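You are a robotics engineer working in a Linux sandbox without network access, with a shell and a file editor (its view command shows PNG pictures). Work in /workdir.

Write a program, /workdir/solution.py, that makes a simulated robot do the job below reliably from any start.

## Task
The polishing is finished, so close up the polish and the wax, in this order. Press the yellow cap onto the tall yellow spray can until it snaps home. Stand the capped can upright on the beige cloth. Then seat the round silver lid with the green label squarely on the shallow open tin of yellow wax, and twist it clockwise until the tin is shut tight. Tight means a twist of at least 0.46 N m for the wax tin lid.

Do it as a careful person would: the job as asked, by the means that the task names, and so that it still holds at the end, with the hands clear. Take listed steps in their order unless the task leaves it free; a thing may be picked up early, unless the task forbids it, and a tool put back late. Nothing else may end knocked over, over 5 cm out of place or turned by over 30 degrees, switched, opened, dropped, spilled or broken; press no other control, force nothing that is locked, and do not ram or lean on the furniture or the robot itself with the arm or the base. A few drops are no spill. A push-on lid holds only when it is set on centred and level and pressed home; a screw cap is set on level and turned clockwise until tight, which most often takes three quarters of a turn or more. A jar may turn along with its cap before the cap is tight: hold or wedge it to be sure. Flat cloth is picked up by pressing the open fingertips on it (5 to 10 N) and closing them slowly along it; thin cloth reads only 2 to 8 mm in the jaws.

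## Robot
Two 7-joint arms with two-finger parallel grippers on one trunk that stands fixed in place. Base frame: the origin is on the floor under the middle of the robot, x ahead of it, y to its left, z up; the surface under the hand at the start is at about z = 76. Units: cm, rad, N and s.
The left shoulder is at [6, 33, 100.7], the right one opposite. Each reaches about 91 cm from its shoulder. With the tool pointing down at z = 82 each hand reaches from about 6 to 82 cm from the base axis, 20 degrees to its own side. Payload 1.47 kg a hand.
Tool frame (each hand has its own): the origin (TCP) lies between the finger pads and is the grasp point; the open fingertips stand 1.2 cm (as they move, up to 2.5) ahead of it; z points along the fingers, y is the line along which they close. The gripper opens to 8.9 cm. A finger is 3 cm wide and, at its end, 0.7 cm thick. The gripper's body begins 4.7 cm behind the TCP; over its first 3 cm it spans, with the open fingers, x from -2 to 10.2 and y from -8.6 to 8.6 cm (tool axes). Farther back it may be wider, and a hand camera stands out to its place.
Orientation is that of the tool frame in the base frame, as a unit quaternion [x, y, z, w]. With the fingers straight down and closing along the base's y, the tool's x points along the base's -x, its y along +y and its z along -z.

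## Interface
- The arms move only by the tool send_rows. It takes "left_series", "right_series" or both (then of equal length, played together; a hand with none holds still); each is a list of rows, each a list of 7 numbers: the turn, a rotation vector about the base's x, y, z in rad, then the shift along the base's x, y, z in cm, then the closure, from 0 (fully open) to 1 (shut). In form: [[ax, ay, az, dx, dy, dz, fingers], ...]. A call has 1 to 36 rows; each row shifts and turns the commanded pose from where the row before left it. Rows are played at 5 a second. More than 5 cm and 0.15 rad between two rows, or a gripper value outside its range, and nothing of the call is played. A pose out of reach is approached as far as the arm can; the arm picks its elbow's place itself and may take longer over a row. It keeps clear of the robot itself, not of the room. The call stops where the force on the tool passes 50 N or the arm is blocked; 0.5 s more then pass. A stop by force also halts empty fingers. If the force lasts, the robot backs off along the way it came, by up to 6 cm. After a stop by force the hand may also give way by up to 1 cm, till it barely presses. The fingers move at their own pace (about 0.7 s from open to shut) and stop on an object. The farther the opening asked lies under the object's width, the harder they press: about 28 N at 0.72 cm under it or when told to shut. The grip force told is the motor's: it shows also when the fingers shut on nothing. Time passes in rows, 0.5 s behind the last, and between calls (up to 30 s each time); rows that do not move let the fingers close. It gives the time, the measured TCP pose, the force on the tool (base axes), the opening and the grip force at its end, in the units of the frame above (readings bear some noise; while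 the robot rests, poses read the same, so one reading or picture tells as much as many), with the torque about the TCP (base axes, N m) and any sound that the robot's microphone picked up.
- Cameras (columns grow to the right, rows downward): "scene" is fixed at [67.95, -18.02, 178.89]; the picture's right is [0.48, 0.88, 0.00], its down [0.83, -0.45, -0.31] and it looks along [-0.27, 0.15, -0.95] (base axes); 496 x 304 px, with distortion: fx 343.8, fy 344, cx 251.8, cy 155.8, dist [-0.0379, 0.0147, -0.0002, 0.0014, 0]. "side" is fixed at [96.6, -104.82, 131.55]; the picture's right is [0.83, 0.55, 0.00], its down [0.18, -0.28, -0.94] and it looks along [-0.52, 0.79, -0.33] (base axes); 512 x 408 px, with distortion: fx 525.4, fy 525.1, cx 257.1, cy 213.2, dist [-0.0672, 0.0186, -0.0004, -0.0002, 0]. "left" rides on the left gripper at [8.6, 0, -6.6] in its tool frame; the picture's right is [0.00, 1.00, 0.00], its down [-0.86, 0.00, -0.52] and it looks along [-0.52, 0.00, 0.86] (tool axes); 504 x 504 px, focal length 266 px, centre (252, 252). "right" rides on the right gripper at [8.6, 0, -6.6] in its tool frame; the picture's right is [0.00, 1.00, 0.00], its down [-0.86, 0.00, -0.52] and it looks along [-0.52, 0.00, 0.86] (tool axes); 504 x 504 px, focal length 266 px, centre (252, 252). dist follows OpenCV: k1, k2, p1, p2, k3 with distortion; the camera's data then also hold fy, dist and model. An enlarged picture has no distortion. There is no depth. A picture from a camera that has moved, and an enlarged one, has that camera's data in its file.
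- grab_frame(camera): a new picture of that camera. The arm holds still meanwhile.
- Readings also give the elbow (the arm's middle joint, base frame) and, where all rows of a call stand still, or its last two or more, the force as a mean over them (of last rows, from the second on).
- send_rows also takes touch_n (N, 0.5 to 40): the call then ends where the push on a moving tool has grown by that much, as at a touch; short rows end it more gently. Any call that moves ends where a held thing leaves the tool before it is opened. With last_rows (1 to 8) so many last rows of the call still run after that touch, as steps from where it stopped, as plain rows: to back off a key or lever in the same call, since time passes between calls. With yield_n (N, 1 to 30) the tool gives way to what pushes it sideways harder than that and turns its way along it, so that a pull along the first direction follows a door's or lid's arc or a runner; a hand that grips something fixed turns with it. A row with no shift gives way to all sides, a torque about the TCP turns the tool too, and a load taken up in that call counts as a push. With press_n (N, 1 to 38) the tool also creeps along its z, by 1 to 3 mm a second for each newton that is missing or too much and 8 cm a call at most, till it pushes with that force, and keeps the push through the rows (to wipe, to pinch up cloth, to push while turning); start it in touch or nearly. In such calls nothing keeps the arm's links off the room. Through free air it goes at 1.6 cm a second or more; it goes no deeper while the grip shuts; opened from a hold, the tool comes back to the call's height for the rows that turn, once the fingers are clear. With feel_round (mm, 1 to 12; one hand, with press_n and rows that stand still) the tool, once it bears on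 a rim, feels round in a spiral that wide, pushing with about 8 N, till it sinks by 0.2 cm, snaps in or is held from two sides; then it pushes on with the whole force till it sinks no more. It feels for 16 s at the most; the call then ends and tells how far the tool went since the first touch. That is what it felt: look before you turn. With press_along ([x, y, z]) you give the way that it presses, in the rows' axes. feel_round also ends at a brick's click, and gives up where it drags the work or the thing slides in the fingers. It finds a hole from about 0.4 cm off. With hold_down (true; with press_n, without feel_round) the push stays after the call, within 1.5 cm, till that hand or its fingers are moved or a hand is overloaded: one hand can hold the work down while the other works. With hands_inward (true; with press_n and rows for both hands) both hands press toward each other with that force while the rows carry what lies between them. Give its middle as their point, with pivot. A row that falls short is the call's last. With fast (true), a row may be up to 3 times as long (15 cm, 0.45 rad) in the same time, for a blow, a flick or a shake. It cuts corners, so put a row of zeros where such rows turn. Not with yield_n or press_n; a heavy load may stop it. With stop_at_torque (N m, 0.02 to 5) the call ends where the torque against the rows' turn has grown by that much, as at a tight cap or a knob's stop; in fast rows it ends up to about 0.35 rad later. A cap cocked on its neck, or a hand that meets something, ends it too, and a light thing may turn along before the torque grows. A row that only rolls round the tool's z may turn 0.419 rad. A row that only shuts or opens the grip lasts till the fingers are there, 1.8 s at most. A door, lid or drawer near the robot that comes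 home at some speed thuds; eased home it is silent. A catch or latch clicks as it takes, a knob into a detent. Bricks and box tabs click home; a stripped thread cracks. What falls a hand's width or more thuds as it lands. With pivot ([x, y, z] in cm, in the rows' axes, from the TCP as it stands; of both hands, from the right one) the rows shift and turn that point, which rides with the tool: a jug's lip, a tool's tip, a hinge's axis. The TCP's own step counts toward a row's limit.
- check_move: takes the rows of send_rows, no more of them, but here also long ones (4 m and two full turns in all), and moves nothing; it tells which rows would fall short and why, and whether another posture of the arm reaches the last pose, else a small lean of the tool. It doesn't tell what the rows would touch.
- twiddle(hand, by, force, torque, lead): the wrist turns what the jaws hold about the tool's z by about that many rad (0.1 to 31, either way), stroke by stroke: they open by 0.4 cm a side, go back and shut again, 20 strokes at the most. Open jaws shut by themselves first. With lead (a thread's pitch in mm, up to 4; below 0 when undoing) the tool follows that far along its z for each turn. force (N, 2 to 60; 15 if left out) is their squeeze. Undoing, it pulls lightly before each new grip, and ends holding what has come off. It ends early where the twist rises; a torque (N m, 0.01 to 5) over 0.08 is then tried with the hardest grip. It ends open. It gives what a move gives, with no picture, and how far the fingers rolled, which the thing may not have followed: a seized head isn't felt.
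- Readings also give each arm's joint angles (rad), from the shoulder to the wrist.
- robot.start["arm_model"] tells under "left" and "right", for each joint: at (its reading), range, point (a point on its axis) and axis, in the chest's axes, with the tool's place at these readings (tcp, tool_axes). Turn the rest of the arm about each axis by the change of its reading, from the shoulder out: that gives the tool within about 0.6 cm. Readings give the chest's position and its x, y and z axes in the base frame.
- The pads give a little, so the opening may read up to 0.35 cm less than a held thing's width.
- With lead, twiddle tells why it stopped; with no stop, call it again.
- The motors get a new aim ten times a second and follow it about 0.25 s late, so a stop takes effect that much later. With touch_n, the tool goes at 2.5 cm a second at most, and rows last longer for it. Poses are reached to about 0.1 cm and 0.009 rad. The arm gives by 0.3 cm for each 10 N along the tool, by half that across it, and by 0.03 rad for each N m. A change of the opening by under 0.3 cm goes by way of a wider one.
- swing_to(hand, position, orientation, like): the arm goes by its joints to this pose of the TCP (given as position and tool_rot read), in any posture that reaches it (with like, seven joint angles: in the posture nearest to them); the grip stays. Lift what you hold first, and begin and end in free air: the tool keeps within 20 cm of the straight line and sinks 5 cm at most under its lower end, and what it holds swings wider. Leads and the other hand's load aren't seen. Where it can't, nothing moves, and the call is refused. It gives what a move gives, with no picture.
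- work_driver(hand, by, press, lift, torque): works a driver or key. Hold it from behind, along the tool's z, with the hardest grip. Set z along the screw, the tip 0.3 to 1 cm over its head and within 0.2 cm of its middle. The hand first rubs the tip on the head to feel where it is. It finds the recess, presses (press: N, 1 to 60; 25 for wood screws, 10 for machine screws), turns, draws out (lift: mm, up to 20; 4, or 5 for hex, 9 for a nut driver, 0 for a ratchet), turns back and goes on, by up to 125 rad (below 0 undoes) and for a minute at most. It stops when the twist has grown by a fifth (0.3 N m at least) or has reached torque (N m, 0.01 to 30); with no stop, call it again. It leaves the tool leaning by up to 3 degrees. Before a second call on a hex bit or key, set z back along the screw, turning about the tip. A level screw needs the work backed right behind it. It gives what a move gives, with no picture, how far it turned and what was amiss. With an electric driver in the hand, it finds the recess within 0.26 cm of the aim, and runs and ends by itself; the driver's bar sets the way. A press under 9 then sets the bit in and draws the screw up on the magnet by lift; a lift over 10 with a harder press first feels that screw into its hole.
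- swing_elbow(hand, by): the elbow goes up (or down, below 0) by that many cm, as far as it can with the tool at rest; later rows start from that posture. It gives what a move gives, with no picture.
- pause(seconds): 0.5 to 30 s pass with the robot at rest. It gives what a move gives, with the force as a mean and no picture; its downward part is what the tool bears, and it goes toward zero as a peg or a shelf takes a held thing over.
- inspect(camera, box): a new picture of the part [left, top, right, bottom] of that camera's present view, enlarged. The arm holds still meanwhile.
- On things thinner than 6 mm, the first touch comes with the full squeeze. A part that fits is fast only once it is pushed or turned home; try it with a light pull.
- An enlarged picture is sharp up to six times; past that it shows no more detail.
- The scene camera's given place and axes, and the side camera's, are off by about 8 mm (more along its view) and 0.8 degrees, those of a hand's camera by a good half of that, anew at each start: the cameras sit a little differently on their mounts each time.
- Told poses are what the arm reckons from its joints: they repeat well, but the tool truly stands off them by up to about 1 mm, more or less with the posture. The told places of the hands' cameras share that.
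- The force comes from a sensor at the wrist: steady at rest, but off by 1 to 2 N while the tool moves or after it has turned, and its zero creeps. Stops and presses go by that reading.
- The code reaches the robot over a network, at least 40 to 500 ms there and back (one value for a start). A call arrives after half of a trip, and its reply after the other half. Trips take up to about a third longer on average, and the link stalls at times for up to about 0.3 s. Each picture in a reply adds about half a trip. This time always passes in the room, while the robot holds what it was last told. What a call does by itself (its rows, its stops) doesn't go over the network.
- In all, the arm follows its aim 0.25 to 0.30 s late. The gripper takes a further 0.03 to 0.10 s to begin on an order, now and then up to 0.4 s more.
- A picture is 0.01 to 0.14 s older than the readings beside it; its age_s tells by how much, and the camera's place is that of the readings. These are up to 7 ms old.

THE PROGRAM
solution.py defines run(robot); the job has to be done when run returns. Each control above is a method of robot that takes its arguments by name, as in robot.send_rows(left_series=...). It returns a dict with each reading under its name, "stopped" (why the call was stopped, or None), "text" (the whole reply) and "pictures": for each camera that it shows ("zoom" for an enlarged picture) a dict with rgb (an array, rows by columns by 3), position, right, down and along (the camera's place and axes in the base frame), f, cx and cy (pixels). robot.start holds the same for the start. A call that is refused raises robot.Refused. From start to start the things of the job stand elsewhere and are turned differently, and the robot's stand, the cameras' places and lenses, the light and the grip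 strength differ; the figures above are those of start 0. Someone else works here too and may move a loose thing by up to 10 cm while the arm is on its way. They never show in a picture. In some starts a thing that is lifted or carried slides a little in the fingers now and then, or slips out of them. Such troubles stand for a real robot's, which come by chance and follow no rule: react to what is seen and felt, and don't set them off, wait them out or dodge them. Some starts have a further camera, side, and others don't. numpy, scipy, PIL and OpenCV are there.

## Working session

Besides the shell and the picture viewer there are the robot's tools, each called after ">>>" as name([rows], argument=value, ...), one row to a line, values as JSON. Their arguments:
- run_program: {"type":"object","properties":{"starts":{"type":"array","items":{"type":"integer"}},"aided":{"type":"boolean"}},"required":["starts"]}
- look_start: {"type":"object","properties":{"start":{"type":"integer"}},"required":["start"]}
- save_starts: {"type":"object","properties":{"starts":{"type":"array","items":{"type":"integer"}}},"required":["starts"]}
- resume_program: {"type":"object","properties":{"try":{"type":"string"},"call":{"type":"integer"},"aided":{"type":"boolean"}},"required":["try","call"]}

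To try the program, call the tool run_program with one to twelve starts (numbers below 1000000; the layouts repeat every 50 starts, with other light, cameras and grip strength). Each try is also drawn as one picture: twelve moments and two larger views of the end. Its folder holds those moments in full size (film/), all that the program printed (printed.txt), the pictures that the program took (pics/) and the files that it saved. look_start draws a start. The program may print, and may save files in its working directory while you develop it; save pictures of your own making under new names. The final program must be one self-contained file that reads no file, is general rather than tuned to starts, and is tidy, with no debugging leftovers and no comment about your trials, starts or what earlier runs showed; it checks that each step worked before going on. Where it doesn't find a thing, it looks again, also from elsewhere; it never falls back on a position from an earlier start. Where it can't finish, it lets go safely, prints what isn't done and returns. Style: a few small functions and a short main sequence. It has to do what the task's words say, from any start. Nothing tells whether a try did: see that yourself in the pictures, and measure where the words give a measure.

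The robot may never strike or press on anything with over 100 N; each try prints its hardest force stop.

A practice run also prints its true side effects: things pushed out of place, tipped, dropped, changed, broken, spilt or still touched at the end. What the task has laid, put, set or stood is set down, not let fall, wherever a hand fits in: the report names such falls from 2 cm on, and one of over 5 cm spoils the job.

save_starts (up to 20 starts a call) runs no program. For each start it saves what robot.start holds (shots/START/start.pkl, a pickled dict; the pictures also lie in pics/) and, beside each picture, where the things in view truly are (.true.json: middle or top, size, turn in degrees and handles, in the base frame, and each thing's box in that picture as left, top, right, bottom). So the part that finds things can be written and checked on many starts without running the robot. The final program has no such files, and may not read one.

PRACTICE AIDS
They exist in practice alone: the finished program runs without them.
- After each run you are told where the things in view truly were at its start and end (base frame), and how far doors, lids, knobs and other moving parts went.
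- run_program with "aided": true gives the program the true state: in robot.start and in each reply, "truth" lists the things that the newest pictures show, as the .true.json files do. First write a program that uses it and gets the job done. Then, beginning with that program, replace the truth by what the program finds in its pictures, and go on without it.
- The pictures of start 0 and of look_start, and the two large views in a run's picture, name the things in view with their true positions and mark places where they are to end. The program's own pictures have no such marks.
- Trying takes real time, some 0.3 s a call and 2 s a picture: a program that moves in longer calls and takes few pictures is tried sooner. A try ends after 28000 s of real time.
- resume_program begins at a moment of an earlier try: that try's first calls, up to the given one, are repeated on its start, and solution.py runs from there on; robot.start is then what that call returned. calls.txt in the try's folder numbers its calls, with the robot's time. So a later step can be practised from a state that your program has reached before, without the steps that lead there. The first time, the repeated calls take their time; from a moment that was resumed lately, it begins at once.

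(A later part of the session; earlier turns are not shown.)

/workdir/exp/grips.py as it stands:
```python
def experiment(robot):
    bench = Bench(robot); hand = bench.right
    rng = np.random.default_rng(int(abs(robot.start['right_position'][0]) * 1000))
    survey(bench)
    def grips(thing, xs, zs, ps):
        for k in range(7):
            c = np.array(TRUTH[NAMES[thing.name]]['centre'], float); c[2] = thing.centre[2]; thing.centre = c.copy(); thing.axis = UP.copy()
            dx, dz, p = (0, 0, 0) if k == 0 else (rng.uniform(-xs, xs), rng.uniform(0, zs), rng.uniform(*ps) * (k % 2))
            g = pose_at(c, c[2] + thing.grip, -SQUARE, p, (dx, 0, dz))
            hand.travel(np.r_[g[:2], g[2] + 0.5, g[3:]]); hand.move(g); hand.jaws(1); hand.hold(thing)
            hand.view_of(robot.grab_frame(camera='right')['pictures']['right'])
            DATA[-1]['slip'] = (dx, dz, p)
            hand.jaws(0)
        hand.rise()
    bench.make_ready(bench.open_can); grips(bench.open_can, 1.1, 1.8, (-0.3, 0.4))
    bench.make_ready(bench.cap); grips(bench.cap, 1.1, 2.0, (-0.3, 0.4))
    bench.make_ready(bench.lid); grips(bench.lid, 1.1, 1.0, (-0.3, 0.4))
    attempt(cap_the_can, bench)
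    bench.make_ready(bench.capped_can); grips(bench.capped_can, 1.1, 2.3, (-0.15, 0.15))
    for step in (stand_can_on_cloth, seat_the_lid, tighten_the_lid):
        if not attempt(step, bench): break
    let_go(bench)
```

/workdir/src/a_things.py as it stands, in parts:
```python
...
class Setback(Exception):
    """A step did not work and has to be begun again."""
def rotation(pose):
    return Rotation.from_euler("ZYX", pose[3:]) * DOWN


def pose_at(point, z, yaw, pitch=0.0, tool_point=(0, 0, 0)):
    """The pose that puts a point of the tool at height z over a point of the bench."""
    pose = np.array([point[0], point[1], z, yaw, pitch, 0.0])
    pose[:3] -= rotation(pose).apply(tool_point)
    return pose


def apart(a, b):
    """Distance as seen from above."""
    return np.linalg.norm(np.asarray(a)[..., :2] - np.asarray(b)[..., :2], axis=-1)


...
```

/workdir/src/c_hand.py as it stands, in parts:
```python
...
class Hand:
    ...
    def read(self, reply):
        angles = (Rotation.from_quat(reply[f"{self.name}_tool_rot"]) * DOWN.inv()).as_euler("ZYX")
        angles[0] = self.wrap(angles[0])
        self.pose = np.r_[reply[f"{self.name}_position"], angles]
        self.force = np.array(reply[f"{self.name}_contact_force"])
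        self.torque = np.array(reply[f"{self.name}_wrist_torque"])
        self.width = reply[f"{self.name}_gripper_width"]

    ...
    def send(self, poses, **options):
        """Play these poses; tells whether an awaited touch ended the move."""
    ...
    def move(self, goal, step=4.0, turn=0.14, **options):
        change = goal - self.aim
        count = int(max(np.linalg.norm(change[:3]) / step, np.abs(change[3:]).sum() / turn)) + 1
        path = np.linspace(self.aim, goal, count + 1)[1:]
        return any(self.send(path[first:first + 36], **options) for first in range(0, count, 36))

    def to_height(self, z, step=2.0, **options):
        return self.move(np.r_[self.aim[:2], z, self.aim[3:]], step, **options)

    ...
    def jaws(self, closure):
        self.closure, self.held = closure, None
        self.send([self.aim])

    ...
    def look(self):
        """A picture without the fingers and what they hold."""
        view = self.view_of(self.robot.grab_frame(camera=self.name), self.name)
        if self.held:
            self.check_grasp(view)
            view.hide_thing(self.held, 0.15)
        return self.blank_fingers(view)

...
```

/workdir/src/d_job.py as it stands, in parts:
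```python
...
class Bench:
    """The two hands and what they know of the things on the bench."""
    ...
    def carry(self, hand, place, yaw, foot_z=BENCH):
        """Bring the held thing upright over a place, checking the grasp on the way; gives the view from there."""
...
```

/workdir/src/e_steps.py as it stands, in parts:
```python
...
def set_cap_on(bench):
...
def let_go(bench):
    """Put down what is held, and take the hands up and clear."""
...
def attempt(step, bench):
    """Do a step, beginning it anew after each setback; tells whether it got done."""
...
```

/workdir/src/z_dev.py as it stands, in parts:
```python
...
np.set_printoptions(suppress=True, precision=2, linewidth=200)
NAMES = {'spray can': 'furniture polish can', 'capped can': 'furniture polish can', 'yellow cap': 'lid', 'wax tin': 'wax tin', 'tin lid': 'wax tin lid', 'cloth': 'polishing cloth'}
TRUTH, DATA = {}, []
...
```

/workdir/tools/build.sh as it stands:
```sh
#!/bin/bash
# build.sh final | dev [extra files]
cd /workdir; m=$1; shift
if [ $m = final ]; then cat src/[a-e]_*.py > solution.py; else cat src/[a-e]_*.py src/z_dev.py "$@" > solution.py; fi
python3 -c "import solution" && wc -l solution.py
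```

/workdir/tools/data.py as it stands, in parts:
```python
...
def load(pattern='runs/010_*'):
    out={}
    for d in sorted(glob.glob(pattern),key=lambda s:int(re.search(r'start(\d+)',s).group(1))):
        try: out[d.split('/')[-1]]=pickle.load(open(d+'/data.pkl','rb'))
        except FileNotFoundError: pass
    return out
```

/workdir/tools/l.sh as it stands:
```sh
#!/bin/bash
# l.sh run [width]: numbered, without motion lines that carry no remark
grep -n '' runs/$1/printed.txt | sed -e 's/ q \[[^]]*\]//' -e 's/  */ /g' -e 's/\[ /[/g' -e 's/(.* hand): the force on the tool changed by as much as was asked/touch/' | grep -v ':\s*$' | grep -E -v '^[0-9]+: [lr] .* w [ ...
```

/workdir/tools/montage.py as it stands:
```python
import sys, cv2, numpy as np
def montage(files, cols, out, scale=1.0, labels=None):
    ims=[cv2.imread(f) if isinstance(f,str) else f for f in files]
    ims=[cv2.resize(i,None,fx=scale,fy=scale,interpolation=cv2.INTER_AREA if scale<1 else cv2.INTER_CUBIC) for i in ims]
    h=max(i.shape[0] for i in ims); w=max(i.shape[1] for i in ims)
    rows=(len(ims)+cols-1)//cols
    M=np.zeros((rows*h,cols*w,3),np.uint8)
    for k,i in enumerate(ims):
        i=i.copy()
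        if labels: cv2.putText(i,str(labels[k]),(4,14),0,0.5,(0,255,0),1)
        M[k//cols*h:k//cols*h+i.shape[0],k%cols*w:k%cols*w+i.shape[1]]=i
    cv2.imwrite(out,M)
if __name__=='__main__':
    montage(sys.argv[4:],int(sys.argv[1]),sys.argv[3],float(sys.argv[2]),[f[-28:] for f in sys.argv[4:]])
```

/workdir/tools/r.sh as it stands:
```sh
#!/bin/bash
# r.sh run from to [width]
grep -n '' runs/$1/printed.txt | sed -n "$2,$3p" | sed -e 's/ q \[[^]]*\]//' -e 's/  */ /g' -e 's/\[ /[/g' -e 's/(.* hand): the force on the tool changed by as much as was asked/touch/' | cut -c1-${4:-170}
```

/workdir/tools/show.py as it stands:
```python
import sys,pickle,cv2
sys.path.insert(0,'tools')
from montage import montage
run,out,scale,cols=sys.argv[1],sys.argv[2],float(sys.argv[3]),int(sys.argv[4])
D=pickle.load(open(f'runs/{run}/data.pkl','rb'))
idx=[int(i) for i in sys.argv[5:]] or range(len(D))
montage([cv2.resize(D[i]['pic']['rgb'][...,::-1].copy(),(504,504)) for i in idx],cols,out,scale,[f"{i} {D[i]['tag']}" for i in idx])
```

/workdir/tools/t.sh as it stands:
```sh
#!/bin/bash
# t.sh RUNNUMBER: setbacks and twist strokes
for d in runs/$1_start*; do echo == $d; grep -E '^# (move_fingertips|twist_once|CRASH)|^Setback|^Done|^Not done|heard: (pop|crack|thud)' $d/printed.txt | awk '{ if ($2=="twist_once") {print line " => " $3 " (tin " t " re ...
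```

```bash
cd /workdir && cat > tools/turn.py <<'E'
import sys,glob,pickle,re
import numpy as np
for d in sorted(sum((glob.glob(f'runs/{r}_start*') for r in sys.argv[1:]),[])):
    try: D=pickle.load(open(d+'/data.pkl','rb'))
    except Exception as e: print(d,e); continue
    held=[x for x in D if x['held'] and x['held'][0]=='tin lid']
    if not held: continue
    t=held[-1]['truth']; r0=t['wax tin lid']['yaw']-t['wax tin']['yaw']
    out=[]; last=None
    for l in open(d+'/printed.txt'):
        m=re.match(r'# move_fingertips (\S+) tin (\S+) lid (\S+)',l)
        if m: last=float(m[3])-float(m[2])
        m=re.match(r'# twist_once (\S+)',l)
        if m: out.append(f'{m[1]}@{(r0-last)%360:.0f}')
    print(d,*out)
    del D
E
python3 tools/turn.py 013 016 017; bash tools/r.sh 017_start10 58 150 120 | grep -v ': l ' | tail -60
```

```text
runs/013_start1
runs/013_start2 0.08@158 0.46@189 0.76@196
runs/013_start7
runs/016_start0 0.10@155 0.71@173
runs/016_start1 0.05@116 0.13@156 0.38@189 0.72@197
runs/016_start3 0.40@164 0.75@172
runs/016_start4 0.29@163 0.66@179 0.81@181
runs/016_start7 0.11@159 0.65@178 0.61@180 0.63@181 0.59@184 0.64@184 0.68@185 0.56@185 0.64@184 0.57@185 0.66@184 0.73@185
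runs/016_start9 0.07@152 0.56@183 0.48@185 0.63@186 0.59@186 0.65@187 0.59@186 0.61@187 0.63@187 0.64@187 0.59@188 0.66@189 0.63@190 0.79@190
runs/017_start10 0.10@155 0.71@174
runs/017_start5 0.19@160 0.70@174
runs/017_start6 0.28@161 0.72@176
runs/017_start7 0.26@164 0.66@179 0.76@180
runs/017_start8 0.11@139 0.16@178 0.72@197
runs/017_start9 0.11@159 0.63@178 0.80@180
62: r 167.3 [28.23 -3.96 102.47 1.88 -0. -0. ] f [0. 2.8 0.5] t [-0.42 0.02 0. ] w 0.0 22.4
63: r 168.6 [28.23 -3.93 106.53 1.88 -0. -0. ] f [-0.2 2.9 0.6] t [-0.44 -0.02 0. ] w 0.0 23.3
64: r 170.2 [37.58 -12. 106.49 1.93 -0.34 -0. ] f [0. 2. 0.] t [-0.28 0. 0.04] w 0.0 22.8
65: r 172.9 [37.61 -12.01 102.37 1.93 -0.34 -0. ] f [0.3 -0.1 0.1] t [0.02 0.04 0.01] w 0.0 22.3 touch_n=8
69: r 187.7 [36.58 -9.17 87.91 1.92 -0.34 -0. ] f [0.1 -0.4 0.1] t [0.04 0.01 0.01] w 0.0 22.7
71:# move_fingertips 0.02 tin -11.0 lid -144.0
72:# spot p32 True [0.6, 0.61] tin lid [34.68 -3.96 78.18] tilt 0.0 ERR [0.08 0.14 -0.02] true tilt 0
73: r 190.4 [35.7 -6.97 81.91 1.92 -0.34 -0. ] f [0.1 -0.1 0.2] t [0.01 0. 0.01] w 0.0 22.1
75:# move_fingertips 0.02 tin -11.0 lid -144.0
76: r 191.8 [35.72 -6.98 81.94 1.92 -0.34 -0. ] f [0.1 -0.3 0.1] t [0.04 0. 0.01] w 0.0 22.3
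78:# move_fingertips 0.01 tin -11.0 lid -144.0
79: r 194.7 [35.92 -6.97 81.4 1.92 -0.33 -0.01] f [-10.3 -7.9 34.6] t [-0.39 0.24 -0.02] w 0.0 22.1 press_n=36
81:# move_fingertips -0.12 tin -11.0 lid -142.0
82: r 196.4 [35.91 -7. 81.4 1.82 -0.34 -0.01] f [-5.1 -6.7 36. ] t [-0.37 0.14 -0.05] w 0.0 22.0 press_n=36
84:# move_fingertips 0.01 tin -11.0 lid -145.0
85: r 198.0 [35.45 -7.14 81.39 1.72 -0.35 -0.01] f [0.1 -7.4 37. ] t [-0.32 0.01 -0.03] w 0.0 21.6 press_n=36
87:# move_fingertips 0.12 tin -11.0 lid -154.0
88: r 199.8 [35.03 -7.15 81.37 1.62 -0.34 -0.01] f [3.3 -7.1 37.6] t [-0.32 -0.08 -0.04] w 0.0 21.4 press_n=36
90:# move_fingertips 0.13 tin -11.0 lid -161.0
91: r 201.5 [34.68 -7.15 81.38 1.52 -0.34 -0. ] f [6.7 -6.6 35.9] t [-0.29 -0.12 -0.01] w 0.0 22.0 press_n=36
93:# move_fingertips 0.15 tin -11.0 lid -167.0
94: r 203.2 [34.34 -7.07 81.37 1.42 -0.35 -0. ] f [7. -7.8 38.6] t [-0.29 -0.13 0.06] w 0.0 21.7 press_n=36
96:# move_fingertips 0.08 tin -11.0 lid -172.0
97: r 204.8 [33.89 -6.97 81.38 1.32 -0.34 -0. ] f [8.7 -6.4 36.4] t [-0.2 -0.17 0.04] w 0.0 22.5 press_n=36
99:# move_fingertips 0.11 tin -11.0 lid -178.0
100: r 206.5 [33.55 -6.94 81.38 1.22 -0.35 0. ] f [9.4 -5.4 38.8] t [-0.17 -0.12 0.06] w 0.0 21.5 press_n=36
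102:# move_fingertips 0.16 tin -12.0 lid 179.0
103: r 209.2 [32.24 -7.31 81.88 1.22 -0.31 0.04] f [0.4 -0.8 0.3] t [0.09 0.04 0.03] w 0.0 23.0
105:# move_fingertips 0.06 tin -12.0 lid 179.0
106: r 211.6 [36.67 -9.19 87.89 1.92 -0.34 -0. ] f [0.1 -0.1 0. ] t [0.02 0. 0.01] w 0.0 22.8
108:# move_fingertips -0.01 tin -12.0 lid 179.0
109:# twist_once 0.10
110:# spot p33 True [0.6, 0.53] tin lid [34.62 -3.87 78.17] tilt 0.0 ERR [0.02 0.13 0.07] true tilt 0
111: r 214.4 [35.67 -6.9 81.85 1.92 -0.34 -0. ] f [-0.1 0. 0.2] t [-0.01 -0.03 0. ] w 0.0 22.7
113:# move_fingertips -0.02 tin -12.0 lid 179.0
114: r 215.9 [35.7 -6.91 81.87 1.92 -0.34 -0. ] f [-0.1 -0.3 0.3] t [0.04 -0.02 -0.01] w 0.0 22.7
116:# move_fingertips -0.01 tin -12.0 lid 179.0
117: r 218.7 [35.89 -6.88 81.37 1.92 -0.33 -0.01] f [-11. -6.8 36.2] t [-0.39 0.25 -0.01] w 0.0 22.0 press_n=36
119:# move_fingertips -0.18 tin -11.0 lid 179.0
120: r 220.4 [35.95 -6.91 81.38 1.82 -0.34 -0.01] f [-2.1 -6.1 35.3] t [-0.36 0.01 -0.01] w 0.0 21.9 press_n=36
122:# move_fingertips 0.15 tin -11.0 lid 178.0
123: r 222.0 [35.64 -7.04 81.35 1.72 -0.34 -0.01] f [3.9 -7.8 38.8] t [-0.4 -0.09 -0.02] w 0.0 21.9 press_n=36
125:# move_fingertips 0.30 tin -12.0 lid 171.0
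126: r 223.7 [35.03 -7.04 81.37 1.62 -0.35 -0.01] f [9.3 -8. 38.5] t [-0.38 -0.23 0. ] w 0.0 22.1 press_n=36
128:# move_fingertips 0.50 tin -12.0 lid 164.0
129: r 225.3 [34.74 -7. 81.35 1.59 -0.35 0. ] f [10.6 -5.1 36.8] t [-0.22 -0.29 0.05] w 0.0 21.6 press_n=36
131:# move_fingertips 0.61 tin -13.0 lid 163.0
132: r 227.0 [34.54 -6.96 81.35 1.55 -0.34 -0. ] f [10.2 -3.8 38.8] t [-0.22 -0.25 0. ] w 0.0 22.2 press_n=36
134:# move_fingertips 0.52 tin -14.0 lid 161.0
135: r 228.7 [34.44 -6.96 81.36 1.51 -0.35 0. ] f [9.6 -0.6 38.3] t [-0.17 -0.2 0.01] w 0.0 21.3 press_n=36
137:# move_fingertips 0.49 tin -15.0 lid 160.0
138: r 230.4 [34.24 -7. 81.36 1.49 -0.35 -0.01] f [10.1 0.8 37.3] t [-0.13 -0.19 0.02] w 0.0 21.6 press_n=36
140:# move_fingertips 0.57 tin -16.0 lid 159.0
141: r 232.1 [34.17 -6.96 81.37 1.44 -0.34 0. ] f [9. 2.5 37. ] t [-0.05 -0.15 0. ] w 0.0 22.1 press_n=36
143:# move_fingertips 0.53 tin -17.0 lid 158.0
144: r 233.8 [34.07 -6.96 81.35 1.42 -0.34 0. ] f [7.6 2.7 37.8] t [0. -0.15 -0.01] w 0.0 21.7 press_n=36
146:# move_fingertips 0.55 tin -18.0 lid 156.0
147: r 235.5 [33.93 -7. 81.36 1.37 -0.34 0.01] f [6.9 3.1 38.6] t [0.01 -0.06 -0.01] w 0.0 22.1 press_n=36
149:# move_fingertips 0.60 tin -19.0 lid 154.0
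150: r 237.1 [33.82 -7.01 81.34 1.34 -0.34 0. ] f [6.8 2.5 39.1] t [0.02 -0.08 -0.01] w 0.0 22.3 press_n=36
```

```bash
cd /workdir && ls shots | tr '\n' ' '; python3 - <<'E'
import json,glob,pickle
o={}
for s in range(20):
    st=pickle.load(open(f'shots/{s}/start.pkl','rb'))
    T={}
    for f in glob.glob(f'shots/{s}/pics/*.true.json'):
        j=json.load(open(f)); j=j if isinstance(j,list) else j.get('things',j)
        for t in j: T[t['name']]=t
    g=lambda n: T[n]['centre'][:2] if n in T else None
    print(s, st['right_position'][:2], 'can',g('furniture polish can'),'tin',g('wax tin'),'lid',g('wax tin lid'))
    o[tuple(st['right_position'][:2])]=s
open('exp/which.py','w').write('STARTS = '+repr(o)+'\ndef which(robot):\n    return STARTS[min(STARTS, key=lambda p: apart(p, robot.start["right_position"]))]\n')
E
```

```text
0 1 10 11 12 13 14 15 16 17 18 19 2 3 4 5 6 7 8 9 0 [35.35, -16.81] can [41.1, 25.5] tin [42.7, -7.7] lid [45.0, 3.0]
1 [37.96, -9.62] can [46.3, 43.7] tin [31.1, 8.7] lid [40.0, 8.0]
2 [54.98, -33.02] can [30.5, 28.6] tin [45.8, -8.4] lid [40.0, 8.0]
3 [46.15, -3.75] can [46.1, 43.3] tin [35.9, 1.3] lid [45.0, 13.0]
4 [36.52, -14.25] can [45.4, 28.2] tin [47.1, -25.4] lid [50.0, 13.0]
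5 [37.94, -9.59] can [43.7, 41.3] tin [51.2, -1.7] lid [45.0, 8.0]
6 [31.77, -4.26] can [38.7, 38.1] tin [44.6, 2.1] lid [40.0, 13.0]
7 [37.83, -10.04] can [47.5, 41.3] tin [43.6, -10.1] lid [50.0, 8.0]
8 [48.24, -9.47] can [47.6, 34.7] tin [36.5, -1.8] lid [40.0, 8.0]
9 [37.58, -11.26] can [36.8, 26.5] tin [37.0, -6.8] lid [45.0, 8.0]
10 [36.46, -14.34] can [55.3, 21.8] tin [34.4, -4.3] lid [45.0, 3.0]
11 [36.28, -14.72] can [33.7, 15.3] tin [35.6, -3.2] lid [45.0, 13.0]
12 [35.24, -17.0] can [37.4, 25.7] tin [40.7, -9.5] lid [40.0, 3.0]
13 [35.88, -15.65] can [40.2, 15.2] tin [45.8, -9.6] lid [50.0, 8.0]
14 [38.25, -8.4] can [46.5, 34.1] tin [47.9, -4.6] lid [45.0, 8.0]
15 [36.75, -13.38] can [48.1, 23.0] tin [32.3, -1.6] lid [40.0, 8.0]
16 [36.38, -14.43] can [45.0, 40.1] tin [40.5, -15.5] lid [40.0, 3.0]
17 [34.93, -17.63] can [44.7, 19.8] tin [38.3, -8.2] lid [45.0, 8.0]
18 [35.55, -16.44] can [43.6, 40.2] tin [41.5, -11.7] lid [50.0, 3.0]
19 [31.79, -22.82] can [49.9, 12.4] tin [43.7, -6.7] lid [40.0, 3.0]
```

```bash
cd /workdir && cat > exp/mishaps.py <<'E'
def once(name, mishap):
    real = getattr(Bench, name)
    def first(*a, **k):
        setattr(Bench, name, real)
        mishap(*a, **k)
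    setattr(Bench, name, first)
def drop(hand):
    thing = hand.held
    hand.jaws(0); hand.send([hand.aim] * 10); hand.look()
    print('# DROPPED', TRUTH[NAMES[thing.name]])
    raise Setback('dropped on purpose')
def drop_beside(offset):
    def mishap(bench, hand, target, choose_yaw, foot_z):
        bench.carry(hand, target.centre[:2] + offset, choose_yaw(), foot_z)
        drop(hand)
    return mishap
def drop_leaning(place, yaw, pitch, gap):
    def mishap(bench, hand, *a):
        bench.carry(hand, place, yaw)
        thing = hand.held
        pose = pose_at(place, 0, yaw, pitch)
        half = replace(thing, axis=rotation(pose).apply(hand.grasp[1])).half_height
        hand.move(pose_at(place, BENCH + half + gap, yaw, pitch, hand.grasp[0]), 1, 0.07)
        drop(hand)
    return mishap
def fake_pop(bench, hand, *a):
    hand.to_height(hand.aim[2] + 4); bench.capped_can.grip = 6.6
    bench.sounds.append('pop'); raise Setback('pop on purpose')
def loose_cap(bench):
    set_cap_on(bench); bench.sounds.append('snap'); bench.capped_can.grip = 8.6
def experiment(robot):
    global TIGHT
    bench, s = Bench(robot), which(robot)
    attempt(survey, bench)
    if s == 10:
        TIGHT = 1.5; steps = []; real = twist_once; n = []
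        def limited(*a):
            n.append(real(*a)); return 9 if len(n) > 3 else 0
        globals()['twist_once'] = limited; steps = [tighten_the_lid]
    if s == 11: once('carry_over', drop_beside((0, -2.8))); steps = [cap_the_can]
    if s == 13: once('carry_over', drop_leaning((42, -22), -0.8, 1.1, 6)); steps = [cap_the_can]
    if s == 17: once('carry_over', fake_pop); steps = [loose_cap, stand_can_on_cloth]
    if s == 19: once('carry_over', drop_leaning((38, -20), -1.3, 0.5, 0.5)); steps = [cap_the_can, stand_can_on_cloth]
    if s == 14: once('carry_over', drop_beside((-4.5, -2))); steps = [tighten_the_lid]
    for step in steps:
        print('# STEP', step.__name__, attempt(step, bench))
    let_go(bench)
E
bash tools/build.sh dev exp/which.py exp/mishaps.py
```

```text
1135 solution.py
```

>>> run_program(starts=[10,11,13,17,19,14], aided=true)

```text
start 10: the program ran to its end; ended at 468 s after 231 calls; force stops 0; side effects: none; picture: runs/018_start10/film.png
truly, at the start (base frame, cm): furniture polish can middle [55.3, 21.8, 85.7], turned 171.0 degrees; polishing cloth middle [61.6, -32.0, 76.8], its own corners [[55.5, -19.0, 76.1], [63.4, -34.1, 76.1], [65.8, -44.9, 76.1], [75.4, -30.9, 76.1]], 70% lying open; wax tin middle [34.4, -4.3, 77.1], turned 2.0 degrees; wax tin lid middle [45.0, 3.0, 83.5], turned -90.0 degrees; maple test block middle [45.0, 3.0, 79.5], turned -90.0 degrees; lid middle [41.0, -25.0, 78.6], turned -90.0 degrees
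truly, at the end (base frame, cm): furniture polish can middle [55.3, 21.8, 85.7], turned 171.0 degrees; polishing cloth middle [61.6, -32.0, 76.8], its own corners [[55.5, -19.0, 76.1], [63.4, -34.1, 76.1], [65.8, -44.9, 76.1], [75.4, -30.9, 76.1]], 70% lying open; wax tin middle [35.5, -4.3, 77.1], turned -51.0 degrees; lid middle [41.0, -25.0, 78.6], turned -90.0 degrees; wax tin lid middle [35.5, -4.3, 78.1], turned 30.0 degrees
truly, parts that move: hardware drawer slides from 0 (shut) to 400 (open) mm: 0 at the start, 0 to 0 on the way, 0 at the end

start 11: the program ran to its end; ended at 850 s after 488 calls; force stops 0; side effects: polish/cap is still touched; polish/cap was dropped, not set down; picture: runs/018_start11/film.png
truly, at the start (base frame, cm): furniture polish can middle [33.7, 15.3, 85.7], turned -138.0 degrees; polishing cloth middle [61.6, -22.0, 76.8], its own corners [[55.5, -9.0, 76.1], [63.4, -24.1, 76.1], [65.9, -34.9, 76.1], [75.4, -20.9, 76.1]], 70% lying open; wax tin middle [35.6, -3.2, 77.1], turned -109.0 degrees; wax tin lid middle [45.0, 13.0, 83.5], turned -90.0 degrees; maple test block middle [45.0, 13.0, 79.5], turned -90.0 degrees; lid middle [41.0, -15.0, 78.6], turned -90.0 degrees; cross screwdriver middle [59.5, 7.0, 77.5], turned -86.0 degrees; spare pickup middle [65.5, 12.0, 76.8], turned -90.0 degrees; bench brush middle [61.8, 31.9, 78.3], turned -90.0 degrees
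truly, at the end (base frame, cm): furniture polish can middle [33.7, 15.3, 85.7], turned -138.0 degrees; polishing cloth middle [61.6, -22.0, 76.8], its own corners [[55.5, -9.0, 76.1], [63.4, -24.1, 76.1], [65.9, -34.9, 76.1], [75.4, -20.9, 76.1]], 70% lying open; wax tin middle [35.6, -3.2, 77.1], turned -109.0 degrees; guitar neck middle [63.9, -45.7, 78.7], turned -90.0 degrees

start 13: the program ran to its end; ended at 432 s after 229 calls; force stops 0; side effects: none; picture: runs/018_start13/film.png
truly, at the start (base frame, cm): furniture polish can middle [40.2, 15.2, 85.7], turned 145.0 degrees; polishing cloth middle [66.6, -27.0, 76.8], its own corners [[60.5, -14.0, 76.1], [68.4, -29.1, 76.1], [70.8, -39.9, 76.1], [80.4, -25.9, 76.1]], 70% lying open; wax tin middle [45.8, -9.6, 77.1], turned 175.0 degrees; wax tin lid middle [50.0, 8.0, 83.5], turned -90.0 degrees; maple test block middle [50.0, 8.0, 79.5], turned -90.0 degrees; lid middle [46.0, -20.0, 78.6], turned -90.0 degrees
truly, at the end (base frame, cm): furniture polish can middle [40.2, 15.3, 85.7], turned 145.0 degrees; polishing cloth middle [66.6, -27.0, 76.8], its own corners [[60.5, -14.0, 76.1], [68.4, -29.1, 76.1], [70.8, -39.9, 76.1], [80.4, -25.9, 76.1]], 70% lying open; wax tin middle [47.1, -6.2, 77.1], turned 157.0 degrees; lid middle [40.2, 15.3, 95.0], turned 141.0 degrees

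start 17: the program ran to its end; ended at 1968 s after 912 calls; force stops 0; side effects: none; picture: runs/018_start17/film.png
truly, at the start (base frame, cm): furniture polish can middle [44.7, 19.8, 85.7], turned 14.0 degrees; polishing cloth middle [61.6, -27.0, 76.8], its own corners [[55.5, -14.0, 76.1], [63.4, -29.1, 76.1], [65.8, -39.9, 76.1], [75.4, -25.9, 76.1]], 70% lying open; wax tin middle [38.3, -8.2, 77.1], turned 136.0 degrees; wax tin lid middle [45.0, 8.0, 83.5], turned -90.0 degrees; maple test block middle [45.0, 8.0, 79.5], turned -90.0 degrees; lid middle [41.0, -20.0, 78.6], turned -90.0 degrees
truly, at the end (base frame, cm): furniture polish can middle [39.9, 19.0, 85.7], turned 13.0 degrees; polishing cloth middle [61.6, -27.0, 76.8], its own corners [[55.5, -14.0, 76.1], [63.4, -29.1, 76.1], [65.8, -39.9, 76.1], [75.4, -25.9, 76.1]], 70% lying open; wax tin middle [38.3, -8.2, 77.1], turned 136.0 degrees
truly, parts that move: meter dial turns from 0 (shut) to 110 (open) degrees: 0 at the start, 0 to 0 on the way, 0 at the end

start 19: the program ran to its end; ended at 344 s after 170 calls; force stops 0; side effects: none; picture: runs/018_start19/film.png
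truly, at the start (base frame, cm): furniture polish can middle [49.9, 12.4, 85.7], turned 111.0 degrees; polishing cloth middle [56.6, -32.0, 76.8], its own corners [[50.6, -19.0, 76.1], [58.4, -34.1, 76.1], [60.9, -44.9, 76.1], [70.4, -30.9, 76.1]], 70% lying open; wax tin middle [43.7, -6.7, 77.1], turned -155.0 degrees; wax tin lid middle [40.0, 3.0, 83.5], turned -90.0 degrees; lid middle [36.0, -25.0, 78.6], turned -90.0 degrees; maple test block middle [40.0, 3.0, 79.5], turned -90.0 degrees; bench brush middle [56.8, 21.9, 78.3], turned -90.0 degrees
truly, at the end (base frame, cm): furniture polish can middle [58.1, -32.9, 85.9], turned 113.0 degrees; polishing cloth middle [56.6, -32.0, 76.6], its own corners [[50.6, -18.9, 76.1], [58.1, -34.1, 76.0], [60.9, -44.9, 76.1], [70.4, -30.8, 76.3]], 70% lying open; wax tin middle [43.7, -6.7, 77.1], turned -155.0 degrees; lid middle [58.0, -32.6, 95.1], turned -75.0 degrees
truly, parts that move: first tuning key turns from 0 (shut) to 360 (open) degrees: 0 at the start, 0 to 0 on the way, 0 at the end; second tuning key turns from 0 (shut) to 360 (open) degrees: 0 at the start, 0 to 0 on the way, 0 at the end; third tuning key turns from 0 (shut) to 360 (open) degrees: 0 at the start, 0 to 0 on the way, 0 at the end; fourth tuning key turns from 0 (shut) to 360 (open) degrees: -0 at the start, -0 to -0 on the way, -0 at the end; fifth tuning key turns from 0 (shut) to 360 (open) degrees: 0 at the start, 0 to 0 on the way, 0 at the end

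start 14: the program ran to its end; ended at 377 s after 208 calls; force stops 0; side effects: none; picture: runs/018_start14/film.png
truly, at the start (base frame, cm): furniture polish can middle [46.5, 34.1, 85.7], turned 69.0 degrees; polishing cloth middle [61.6, -27.0, 76.8], its own corners [[55.6, -14.0, 76.1], [63.4, -29.1, 76.1], [65.9, -39.9, 76.1], [75.4, -25.9, 76.1]], 70% lying open; wax tin middle [47.9, -4.6, 77.1], turned -17.0 degrees; wax tin lid middle [45.0, 8.0, 83.5], turned -90.0 degrees; maple test block middle [45.0, 8.0, 79.5], turned -90.0 degrees; lid middle [41.0, -20.0, 78.6], turned -90.0 degrees; cross screwdriver middle [59.5, 2.0, 77.5], turned -86.0 degrees; bench brush middle [61.8, 26.9, 78.3], turned -90.0 degrees
truly, at the end (base frame, cm): furniture polish can middle [46.5, 34.1, 85.7], turned 69.0 degrees; polishing cloth middle [61.6, -27.0, 76.8], its own corners [[55.6, -14.0, 76.1], [63.4, -29.1, 76.1], [65.9, -39.9, 76.1], [75.4, -25.9, 76.1]], 70% lying open; wax tin middle [48.5, -4.6, 77.1], turned -28.0 degrees; lid middle [41.0, -20.0, 78.6], turned -90.0 degrees
```

```bash
cd /workdir; sed -i 's/CRASH)/CRASH|DROPPED|STEP)/' tools/t.sh; bash tools/t.sh 018
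```

```text
== runs/018_start10
Setback: the fingers met something on the way round the tin lid
 .01 .04 .04 -.17 .03 .10 .11 .10 .20 .28 .46 .02 -.02 => .42 (tin -1.0 rel 97)
 .02 .03 -.19 .12 .44 .75 .72 .88 .89 .81 .74 .77 .78 .83 -.00 .02 => .86 (tin -14.0 rel 81)
 .01 .00 -.15 .19 .68 .92 .83 .74 .63 .56 .52 .58 .65 .78 .93 .94 .98 .93 .03 .02 => .95 (tin -32.0 rel 80)
 .04 .01 -.18 .10 .57 1.05 1.01 .79 .66 .61 .52 .62 .66 .67 .78 .92 .85 1.07 .06 .06 => 1.01 (tin -51.0 rel 81)
# STEP tighten_the_lid True
== runs/018_start11
 r 117.1 [ 33.77 12.55 100.15 -1.57 . . ] f [-.1 . -.2] t [ . -.02 .01] w 8.88 .1 heard: thud
 r 119.7 [ 33.77 12.55 100.14 -1.57 . . ] f [-.1 -.3 -.4] t [ .05 -.02 . ] w 8.88 .1 heard: thud, thud
# DROPPED {'name': 'lid', 'centre': [33.8, 12.8, 100.1], 'size': [5.7, 5.7, 5.2], 'yaw': -84.0, 'tilt': 0, 'foot_top_z': [97.5, 102.7]}
Setback: dropped on purpose
Setback: the yellow cap is nowhere to be seen
Setback: the yellow cap is nowhere to be seen
Setback: the yellow cap is nowhere to be seen
Setback: the yellow cap is nowhere to be seen
Setback: the yellow cap is nowhere to be seen
Setback: the yellow cap is nowhere to be seen
Setback: the yellow cap is nowhere to be seen
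# STEP cap_the_can False
== runs/018_start13
# DROPPED {'name': 'lid', 'centre': [48.1, -24.3, 78.6], 'size': [5.7, 5.7, 5.2], 'yaw': 39.0, 'tilt': 180, 'foot_top_z': [76.0, 81.2]}
Setback: dropped on purpose
Setback: the yellow cap slid in the fingers
# STEP cap_the_can True
== runs/018_start14
# DROPPED {'name': 'wax tin lid', 'centre': [44.0, -6.5, 78.0], 'size': [8.6, 8.6, 1.1], 'yaw': -12.0, 'tilt': 20, 'foot_top_z': [75.4, 80.5]}
Setback: dropped on purpose
 .03 -.01 -.05 -.07 .04 .07 .08 .06 .12 .30 .30 .34 .39 -.01 -.07 => .40 (tin -21.0 rel 342)
 -.04 -.07 -.21 .18 .45 .65 .01 -.03 => .65 (tin -23.0 rel 334)
 -.00 -.04 -.11 .21 .57 .68 .02 -.02 => .66 (tin -26.0 rel 330)
 -.04 -.03 -.22 .10 .67 .87 .01 -.06 => .86 (tin -28.0 rel 326)
# STEP tighten_the_lid True
== runs/018_start17
Setback: pop on purpose
# STEP loose_cap True
Setback: the capped can slid in the fingers
Setback: the capped can is nowhere to be seen
Setback: the capped can is nowhere to be seen
Setback: the capped can is nowhere to be seen
Setback: the capped can is nowhere to be seen
Setback: the capped can is nowhere to be seen
Setback: the capped can is nowhere to be seen
Setback: the capped can is nowhere to be seen
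# STEP stand_can_on_cloth False
== runs/018_start19
# DROPPED {'name': 'lid', 'centre': [37.6, -18.4, 78.6], 'size': [5.7, 5.7, 5.2], 'yaw': -76.0, 'tilt': 0, 'foot_top_z': [76.0, 81.2]}
Setback: dropped on purpose
# STEP cap_the_can True
# STEP stand_can_on_cloth True
```

```bash
cd /workdir && python3 - <<'E'
import pickle
D=pickle.load(open('runs/018_start13/data.pkl','rb'))
last=None
for i,x in enumerate(D):
    t=x['truth']; c=(t['wax tin']['centre'],t['wax tin']['yaw'])
    if c!=last: print(i,x['tag'],x['pose'].round(2),c, t['lid']['centre'],t['lid'].get('tilt'))
    last=c
E
bash tools/l.sh 018_start13 150 | sed -n '8,60p'; bash tools/l.sh 018_start10 150 | sed -n '4,12p'
```

```text
0 tour [ 37.96  44.06 111.02   0.2    0.    -0.  ] ([45.8, -9.6, 77.1], 175.0) [46.0, -20.0, 78.6] 0
53 carry [41.95 -8.58 85.96 -1.57  0.    0.  ] ([47.2, -6.4, 77.1], 157.0) [42.0, -9.6, 82.5] 1
54 carry [40.85  0.22 81.61 -1.68  0.12 -0.  ] ([47.1, -6.2, 77.1], 157.0) [40.7, -1.4, 80.3] 18
51:# DROPPED {'name': 'lid', 'centre': [48.1, -24.3, 78.6], 'size': [5.7, 5.7, 5.2], 'yaw': 39.0, 'tilt': 180, 'foot_top_z': [76.0, 81.2]}
52:Setback: dropped on purpose
64:# examine p32 True [0.5, 0.48] spray can [40.23 15.15 85.75] tilt 0.0 ERR [0.03 -0.05 0.05] true tilt 0
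71:# examine p37 True [0.57, 0.69] yellow cap [48.06 -24.32 78.6 ] tilt 180.0 [0. 0. -1.] ERR [-0.04 -0.02 0. ] true tilt 180
77:# spot p38 True [0.57, 0.53] yellow cap [48.05 -23.94 78.6 ] tilt 180.0 [0. 0. -1.] ERR [-0.05 0.36 0. ] true tilt 180
81:# free_spot [45. -31.]
84:# check_grasp p39 0.85 [-0.47 0.45 0.32] yellow cap [45.07 -30.72 81.44] tilt 90.6 [-0. 1. -0.01] ERR [0.07 0.28 -0.26] true tilt 90
86: r 202.8 [44.97 -31.24 79.17 -1.56 1.23 0.01] f [-0.1 0. 0.7] t [0.02 0. 0. ] w 5.67 25.4 touch_n=5 stopped in row 12 touch
94:# examine p44 True [0.42, 0.48] yellow cap [45.74 -31.2 78.85] tilt 90.0 [0.01 1. 0. ] ERR [0.04 0.1 -0.05] true tilt 90
100:# spot p45 True [0.42, 0.61] yellow cap [45.75 -31.15 78.85] tilt 90.0 [-0.01 1. 0. ] ERR [0.05 0.15 -0.05] true tilt 90
104:# free_spot [45. -31.]
107:# check_grasp p46 0.92 [-0.02 -0.08 0.94] yellow cap [44.99 -30.99 81.98] tilt 0.2 ERR [-0.01 0.01 0.08] true tilt 0
109: r 255.6 [44.96 -30.88 78.72 -1.57 1.23 0. ] f [-0.1 -0.1 0.7] t [0.02 0.03 0.03] w 5.64 25.3 touch_n=5 stopped in row 13 touch
117:# examine p51 True [0.73, 0.76] yellow cap [45.01 -30.98 78.6 ] tilt 0.0 ERR [0.01 0.02 0. ] true tilt 0
123:# spot p52 True [0.73, 0.83] yellow cap [45.01 -31.02 78.6 ] tilt 0.0 ERR [0.01 -0.02 0. ] true tilt 0
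129:# check_grasp p53 0.66 [0.71 0.54 0.12] yellow cap [42. -7.87 85.42] tilt 6.8 ERR [-0. 1.73 2.92] true tilt 1
130:Setback: the yellow cap slid in the fingers
131:# free_spot [41. 1.]
134:# check_grasp p54 0.72 [-2.37 1.55 0.29] yellow cap [40.76 -1.95 79.78] tilt 9.8 [0.02 0.17 0.99] ERR [0.06 -0.55 -0.52] true tilt 18
135:# free_spot [41. 1.]
138:# check_grasp p55 0.84 [-2.91 1.86 0.14] yellow cap [40.97 0.53 81.59] tilt 8.9 [-0.06 -0.14 0.99] ERR [-0.23 -0.87 -1.01] true tilt 8
139:# free_spot [41. 1.]
141:# check_grasp p56 0.87 [-2.91 1.86 0.14] yellow cap [41.02 1.02 82.06] tilt 0.1 ERR [-0.48 -0.88 -0.84] true tilt 17
143: r 320.4 [42.35 3.28 80.68 -2.09 0.14 0. ] f [-0.4 -0.1 0.7] t [0. -0.03 0. ] w 5.59 22.2 touch_n=5 stopped in row 15 touch
156:# examine p61 True [0.48, 0.49] spray can [40.24 15.17 85.75] tilt 0.0 ERR [0.04 -0.03 0.05] true tilt 0
163:# examine p66 True [0.79, 0.82] yellow cap [41.22 1.12 78.6 ] tilt 0.0 ERR [0.02 0.02 0. ] true tilt 0
169:# spot p67 True [0.79, 0.96] yellow cap [41.18 1.09 78.6 ] tilt 0.0 ERR [-0.02 -0.01 0. ] true tilt 0
175:# check_grasp p68 1.05 [0.04 0.12 -0. ] yellow cap [41.04 7.87 99.88] tilt 0.3 ERR [-0.06 -0.03 -0.02] true tilt 1
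177:# check_grasp p69 0.98 [0.04 0.12 -0. ] yellow cap [40.31 15.19 100.06] tilt 0.3 ERR [0.01 -0.11 -0.04] true tilt 1
178:# spot p69 True [0.98, 0.47] spray can [40.19 15.14 85.75] tilt 0.0 ERR [-0.01 -0.06 0.05] true tilt 0
180: r 405.4 [40.26 15.16 95.23 -1.57 -0.01 0. ] f [-0.1 -0.7 0.5] t [0.01 0.07 0.01] w 5.64 24.7 touch_n=4 stopped in row 19 touch
183:# spot p70 True [0.98, 0.53] capped can [40.28 15.19 86.8 ] tilt 0.0 ERR [0.08 -0.01 1.1 ] true tilt 0
186: r 416.7 [40.28 13.95 100.15 -1.57 -0.05 0. ] f [-0.3 0.3 0.8] t [-0.05 -0.05 0.01] w 0.0 18.6 touch_n=3 stopped in row 9 touch
187: r 421.0 [40.36 14.1 99.97 -1.57 -0.02 0.02] f [-2.2 -3.6 27.8] t [0.06 0.01 0.01] w 0.0 19.4 press_n=27 heard: snap
189:# STEP cap_the_can True
28:# examine p19 True [0.63, 0.65] tin lid [45.02 3.06 83.48] tilt 0.0 ERR [0.02 0.06 -0.02] true tilt 0
35:# examine p24 True [0.95, 0.96] wax tin [34.45 -4.24 77.1 ] tilt 0.0 ERR [0.05 0.06 0. ] true tilt 0
41:# spot p25 True [0.95, 0.54] tin lid [44.81 3.01 83.53] tilt 0.0 ERR [-0.19 0.01 0.03] true tilt 0
43: r 120.7 [44.88 3.04 84.01 -1.57 0. 0. ] f [1.1 0.1 0.5] t [0.03 -0.08 0. ] w 8.88 0.1 touch_n=4 stopped in row 9 touch
44:Setback: the fingers met something on the way round the tin lid
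56:# examine p30 True [0.24, 0.56] tin lid [44.18 3.04 83.05] tilt 10.1 [-0.18 0.01 0.98] ERR [-0.02 0.04 -0.05] true tilt 10
62:# spot p31 True [0.24, 0.51] tin lid [44.17 2.82 83.06] tilt 10.1 [-0.18 0.01 0.98] ERR [-0.03 -0.18 -0.04] true tilt 10
66:# free_spot [41. 18.]
69:# check_grasp p32 0.69 [0.03 0.28 0.01] tin lid [41.1 18.05 79.93] tilt 0.4 ERR [0. 0.05 -0.17] true tilt 1
```

```bash
cd /workdir && python3 - <<'E'
import glob,re,numpy as np
np.set_printoptions(suppress=True,precision=2,linewidth=200)
from collections import defaultdict
S=defaultdict(list)
for d in sorted(glob.glob('runs/01[5-8]_start*')):
    L=open(d+'/printed.txt').read().split('\n'); yaw=0; ex={}; held=False
    for i,l in enumerate(L):
        m=re.match(r'\s+([lr]) \S+ \[([^]]*)\].* w (\S+)',l)
        if m: pose=np.array(m[2].split(),float); w=float(m[3]); h=m[1]
        m=re.match(r'# (examine|spot) p\d+ True \[.*?\] ([a-z ]+) \[([^]]*)\] tilt 0.0 ERR \[([^]]*)\]',l)
        if m:
            e=np.array(m[4].split(),float)[:2]
            if m[1]=='examine': ex[m[2]]=e; continue
            if m[2] not in ex: continue
            c,s=np.cos(pose[3]),np.sin(pose[3]); R=np.array([[c,s],[-s,c]])
            S[(m[2],h,'open' if w>8.8 else 'shut' if w<1 else 'held')].append(np.r_[R@ex[m[2]],R@e])
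for k,v in S.items():
    v=np.array(v); print(k,len(v),'mean',v.mean(0),'sd',v.std(0),'max',np.abs(v).max(0))
E
python3 tools/show.py 018_start13 view/a.png 0.7 3 52 53 54 55 56; ls runs/018_start13/film; bash tools/r.sh 018_start13 123 145 130
```

```text
('spray can', 'l', 'open') 13 mean [-0.01 -0.05 -0.01 -0.04] sd [0.04 0.07 0.06 0.06] max [0.1  0.2  0.12 0.17]
('yellow cap', 'r', 'open') 23 mean [ 0.02 -0.    0.02  0.02] sd [0.04 0.03 0.06 0.07] max [0.11 0.07 0.19 0.23]
('spray can', 'r', 'held') 16 mean [0.03 0.05 0.03 0.04] sd [0.05 0.05 0.06 0.06] max [0.12 0.14 0.14 0.15]
('capped can', 'r', 'open') 17 mean [ 0.01  0.03 -0.05  0.05] sd [0.06 0.07 0.06 0.07] max [0.13 0.23 0.16 0.17]
('tin lid', 'r', 'open') 22 mean [0.03 0.03 0.03 0.  ] sd [0.05 0.04 0.08 0.09] max [0.11 0.09 0.15 0.2 ]
('wax tin', 'r', 'held') 14 mean [ 0.02 -0.   -0.06 -0.02] sd [0.03 0.05 0.05 0.06] max [0.08 0.09 0.16 0.14]
('tin lid', 'l', 'shut') 60 mean [0.05 0.02 0.05 0.  ] sd [0.05 0.04 0.07 0.07] max [0.12 0.1  0.23 0.2 ]
00_0s.png
01_28s.png
02_46s.png
03_78s.png
04_96s.png
05_130s.png
06_156s.png
07_198s.png
08_235s.png
09_296s.png
10_352s.png
11_432s.png
123:# spot p52 True [0.73, 0.83] yellow cap [45.01 -31.02 78.6 ] tilt 0.0 ERR [0.01 -0.02 0. ] true tilt 0
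124: r 292.2 [45. -31. 83.43 -1.57 0. 0. ] f [-0.3 0. 1. ] t [-0.01 -0.04 0. ] w 8.89 0.1
125: r 296.1 [45.05 -30.98 78.76 -1.57 0. 0. ] f [0.1 0.2 0. ] t [-0.03 0.02 0. ] w 8.89 0.1 touch_n=4
126: r 297.9 [45.03 -30.97 78.73 -1.57 0. 0. ] f [0.2 0.3 -0.3] t [-0.05 0.02 0. ] w 5.67 24.9
127: r 299.3 [44.98 -31. 82.05 -1.57 0. 0. ] f [0.4 0. -0.7] t [0.02 0.07 0. ] w 5.64 24.0
128: r 303.8 [41.95 -8.58 85.96 -1.57 0. 0. ] f [-0.2 0.1 -0.2] t [0. -0.02 -0.01] w 5.59 22.7
129:# check_grasp p53 0.66 [0.71 0.54 0.12] yellow cap [42. -7.87 85.42] tilt 6.8 ERR [-0. 1.73 2.92] true tilt 1
130:Setback: the yellow cap slid in the fingers
131:# free_spot [41. 1.]
132: r 305.8 [42.06 -8.59 83.9 -1.57 0. 0.01] f [-5.7 -4.1 16. ] t [-0.1 0.07 -0.06] w 5.64 23.9
133: r 308.6 [40.85 0.22 81.61 -1.68 0.12 -0. ] f [0.2 0. -0.6] t [0.02 0.03 0. ] w 5.59 22.8
134:# check_grasp p54 0.72 [-2.37 1.55 0.29] yellow cap [40.76 -1.95 79.78] tilt 9.8 [0.02 0.17 0.99] ERR [0.06 -0.55 -0.52] true 
135:# free_spot [41. 1.]
136: r 310.6 [40.86 0.21 83.85 -1.68 0.12 -0. ] f [0.3 0.1 -0.6] t [0. 0.04 0. ] w 5.59 22.3
137: r 312.5 [41.77 2.62 84.22 -1.99 0.3 -0. ] f [-0.1 0.2 0.1] t [-0.03 -0.01 -0.01] w 5.59 22.3
138:# check_grasp p55 0.84 [-2.91 1.86 0.14] yellow cap [40.97 0.53 81.59] tilt 8.9 [-0.06 -0.14 0.99] ERR [-0.23 -0.87 -1.01] tru
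139:# free_spot [41. 1.]
140: r 315.0 [42.33 3.29 84.31 -2.09 0.14 0. ] f [0.3 -0.2 -0.8] t [0.05 0.03 0. ] w 5.59 22.3
141:# check_grasp p56 0.87 [-2.91 1.86 0.14] yellow cap [41.02 1.02 82.06] tilt 0.1 ERR [-0.48 -0.88 -0.84] true tilt 17
142: r 316.8 [42.31 3.27 84.31 -2.09 0.14 0. ] f [0.1 -0.2 -0.8] t [0.05 0. 0. ] w 5.59 22.3
143: r 320.4 [42.35 3.28 80.68 -2.09 0.14 0. ] f [-0.4 -0.1 0.7] t [0. -0.03 0. ] w 5.59 22.2 touch_n=5 stopped in row 15 touch
144: r 321.7 [42.35 3.28 80.68 -2.09 0.14 0. ] f [0. 0.1 0.3] t [-0.02 0.01 0.01] w 8.89 0.0
145: r 324.6 [42.34 3.28 106.44 -2.09 0.14 -0. ] f [-0.1 -0.2 0. ] t [0. -0.01 -0.01] w 8.89 0.0
```

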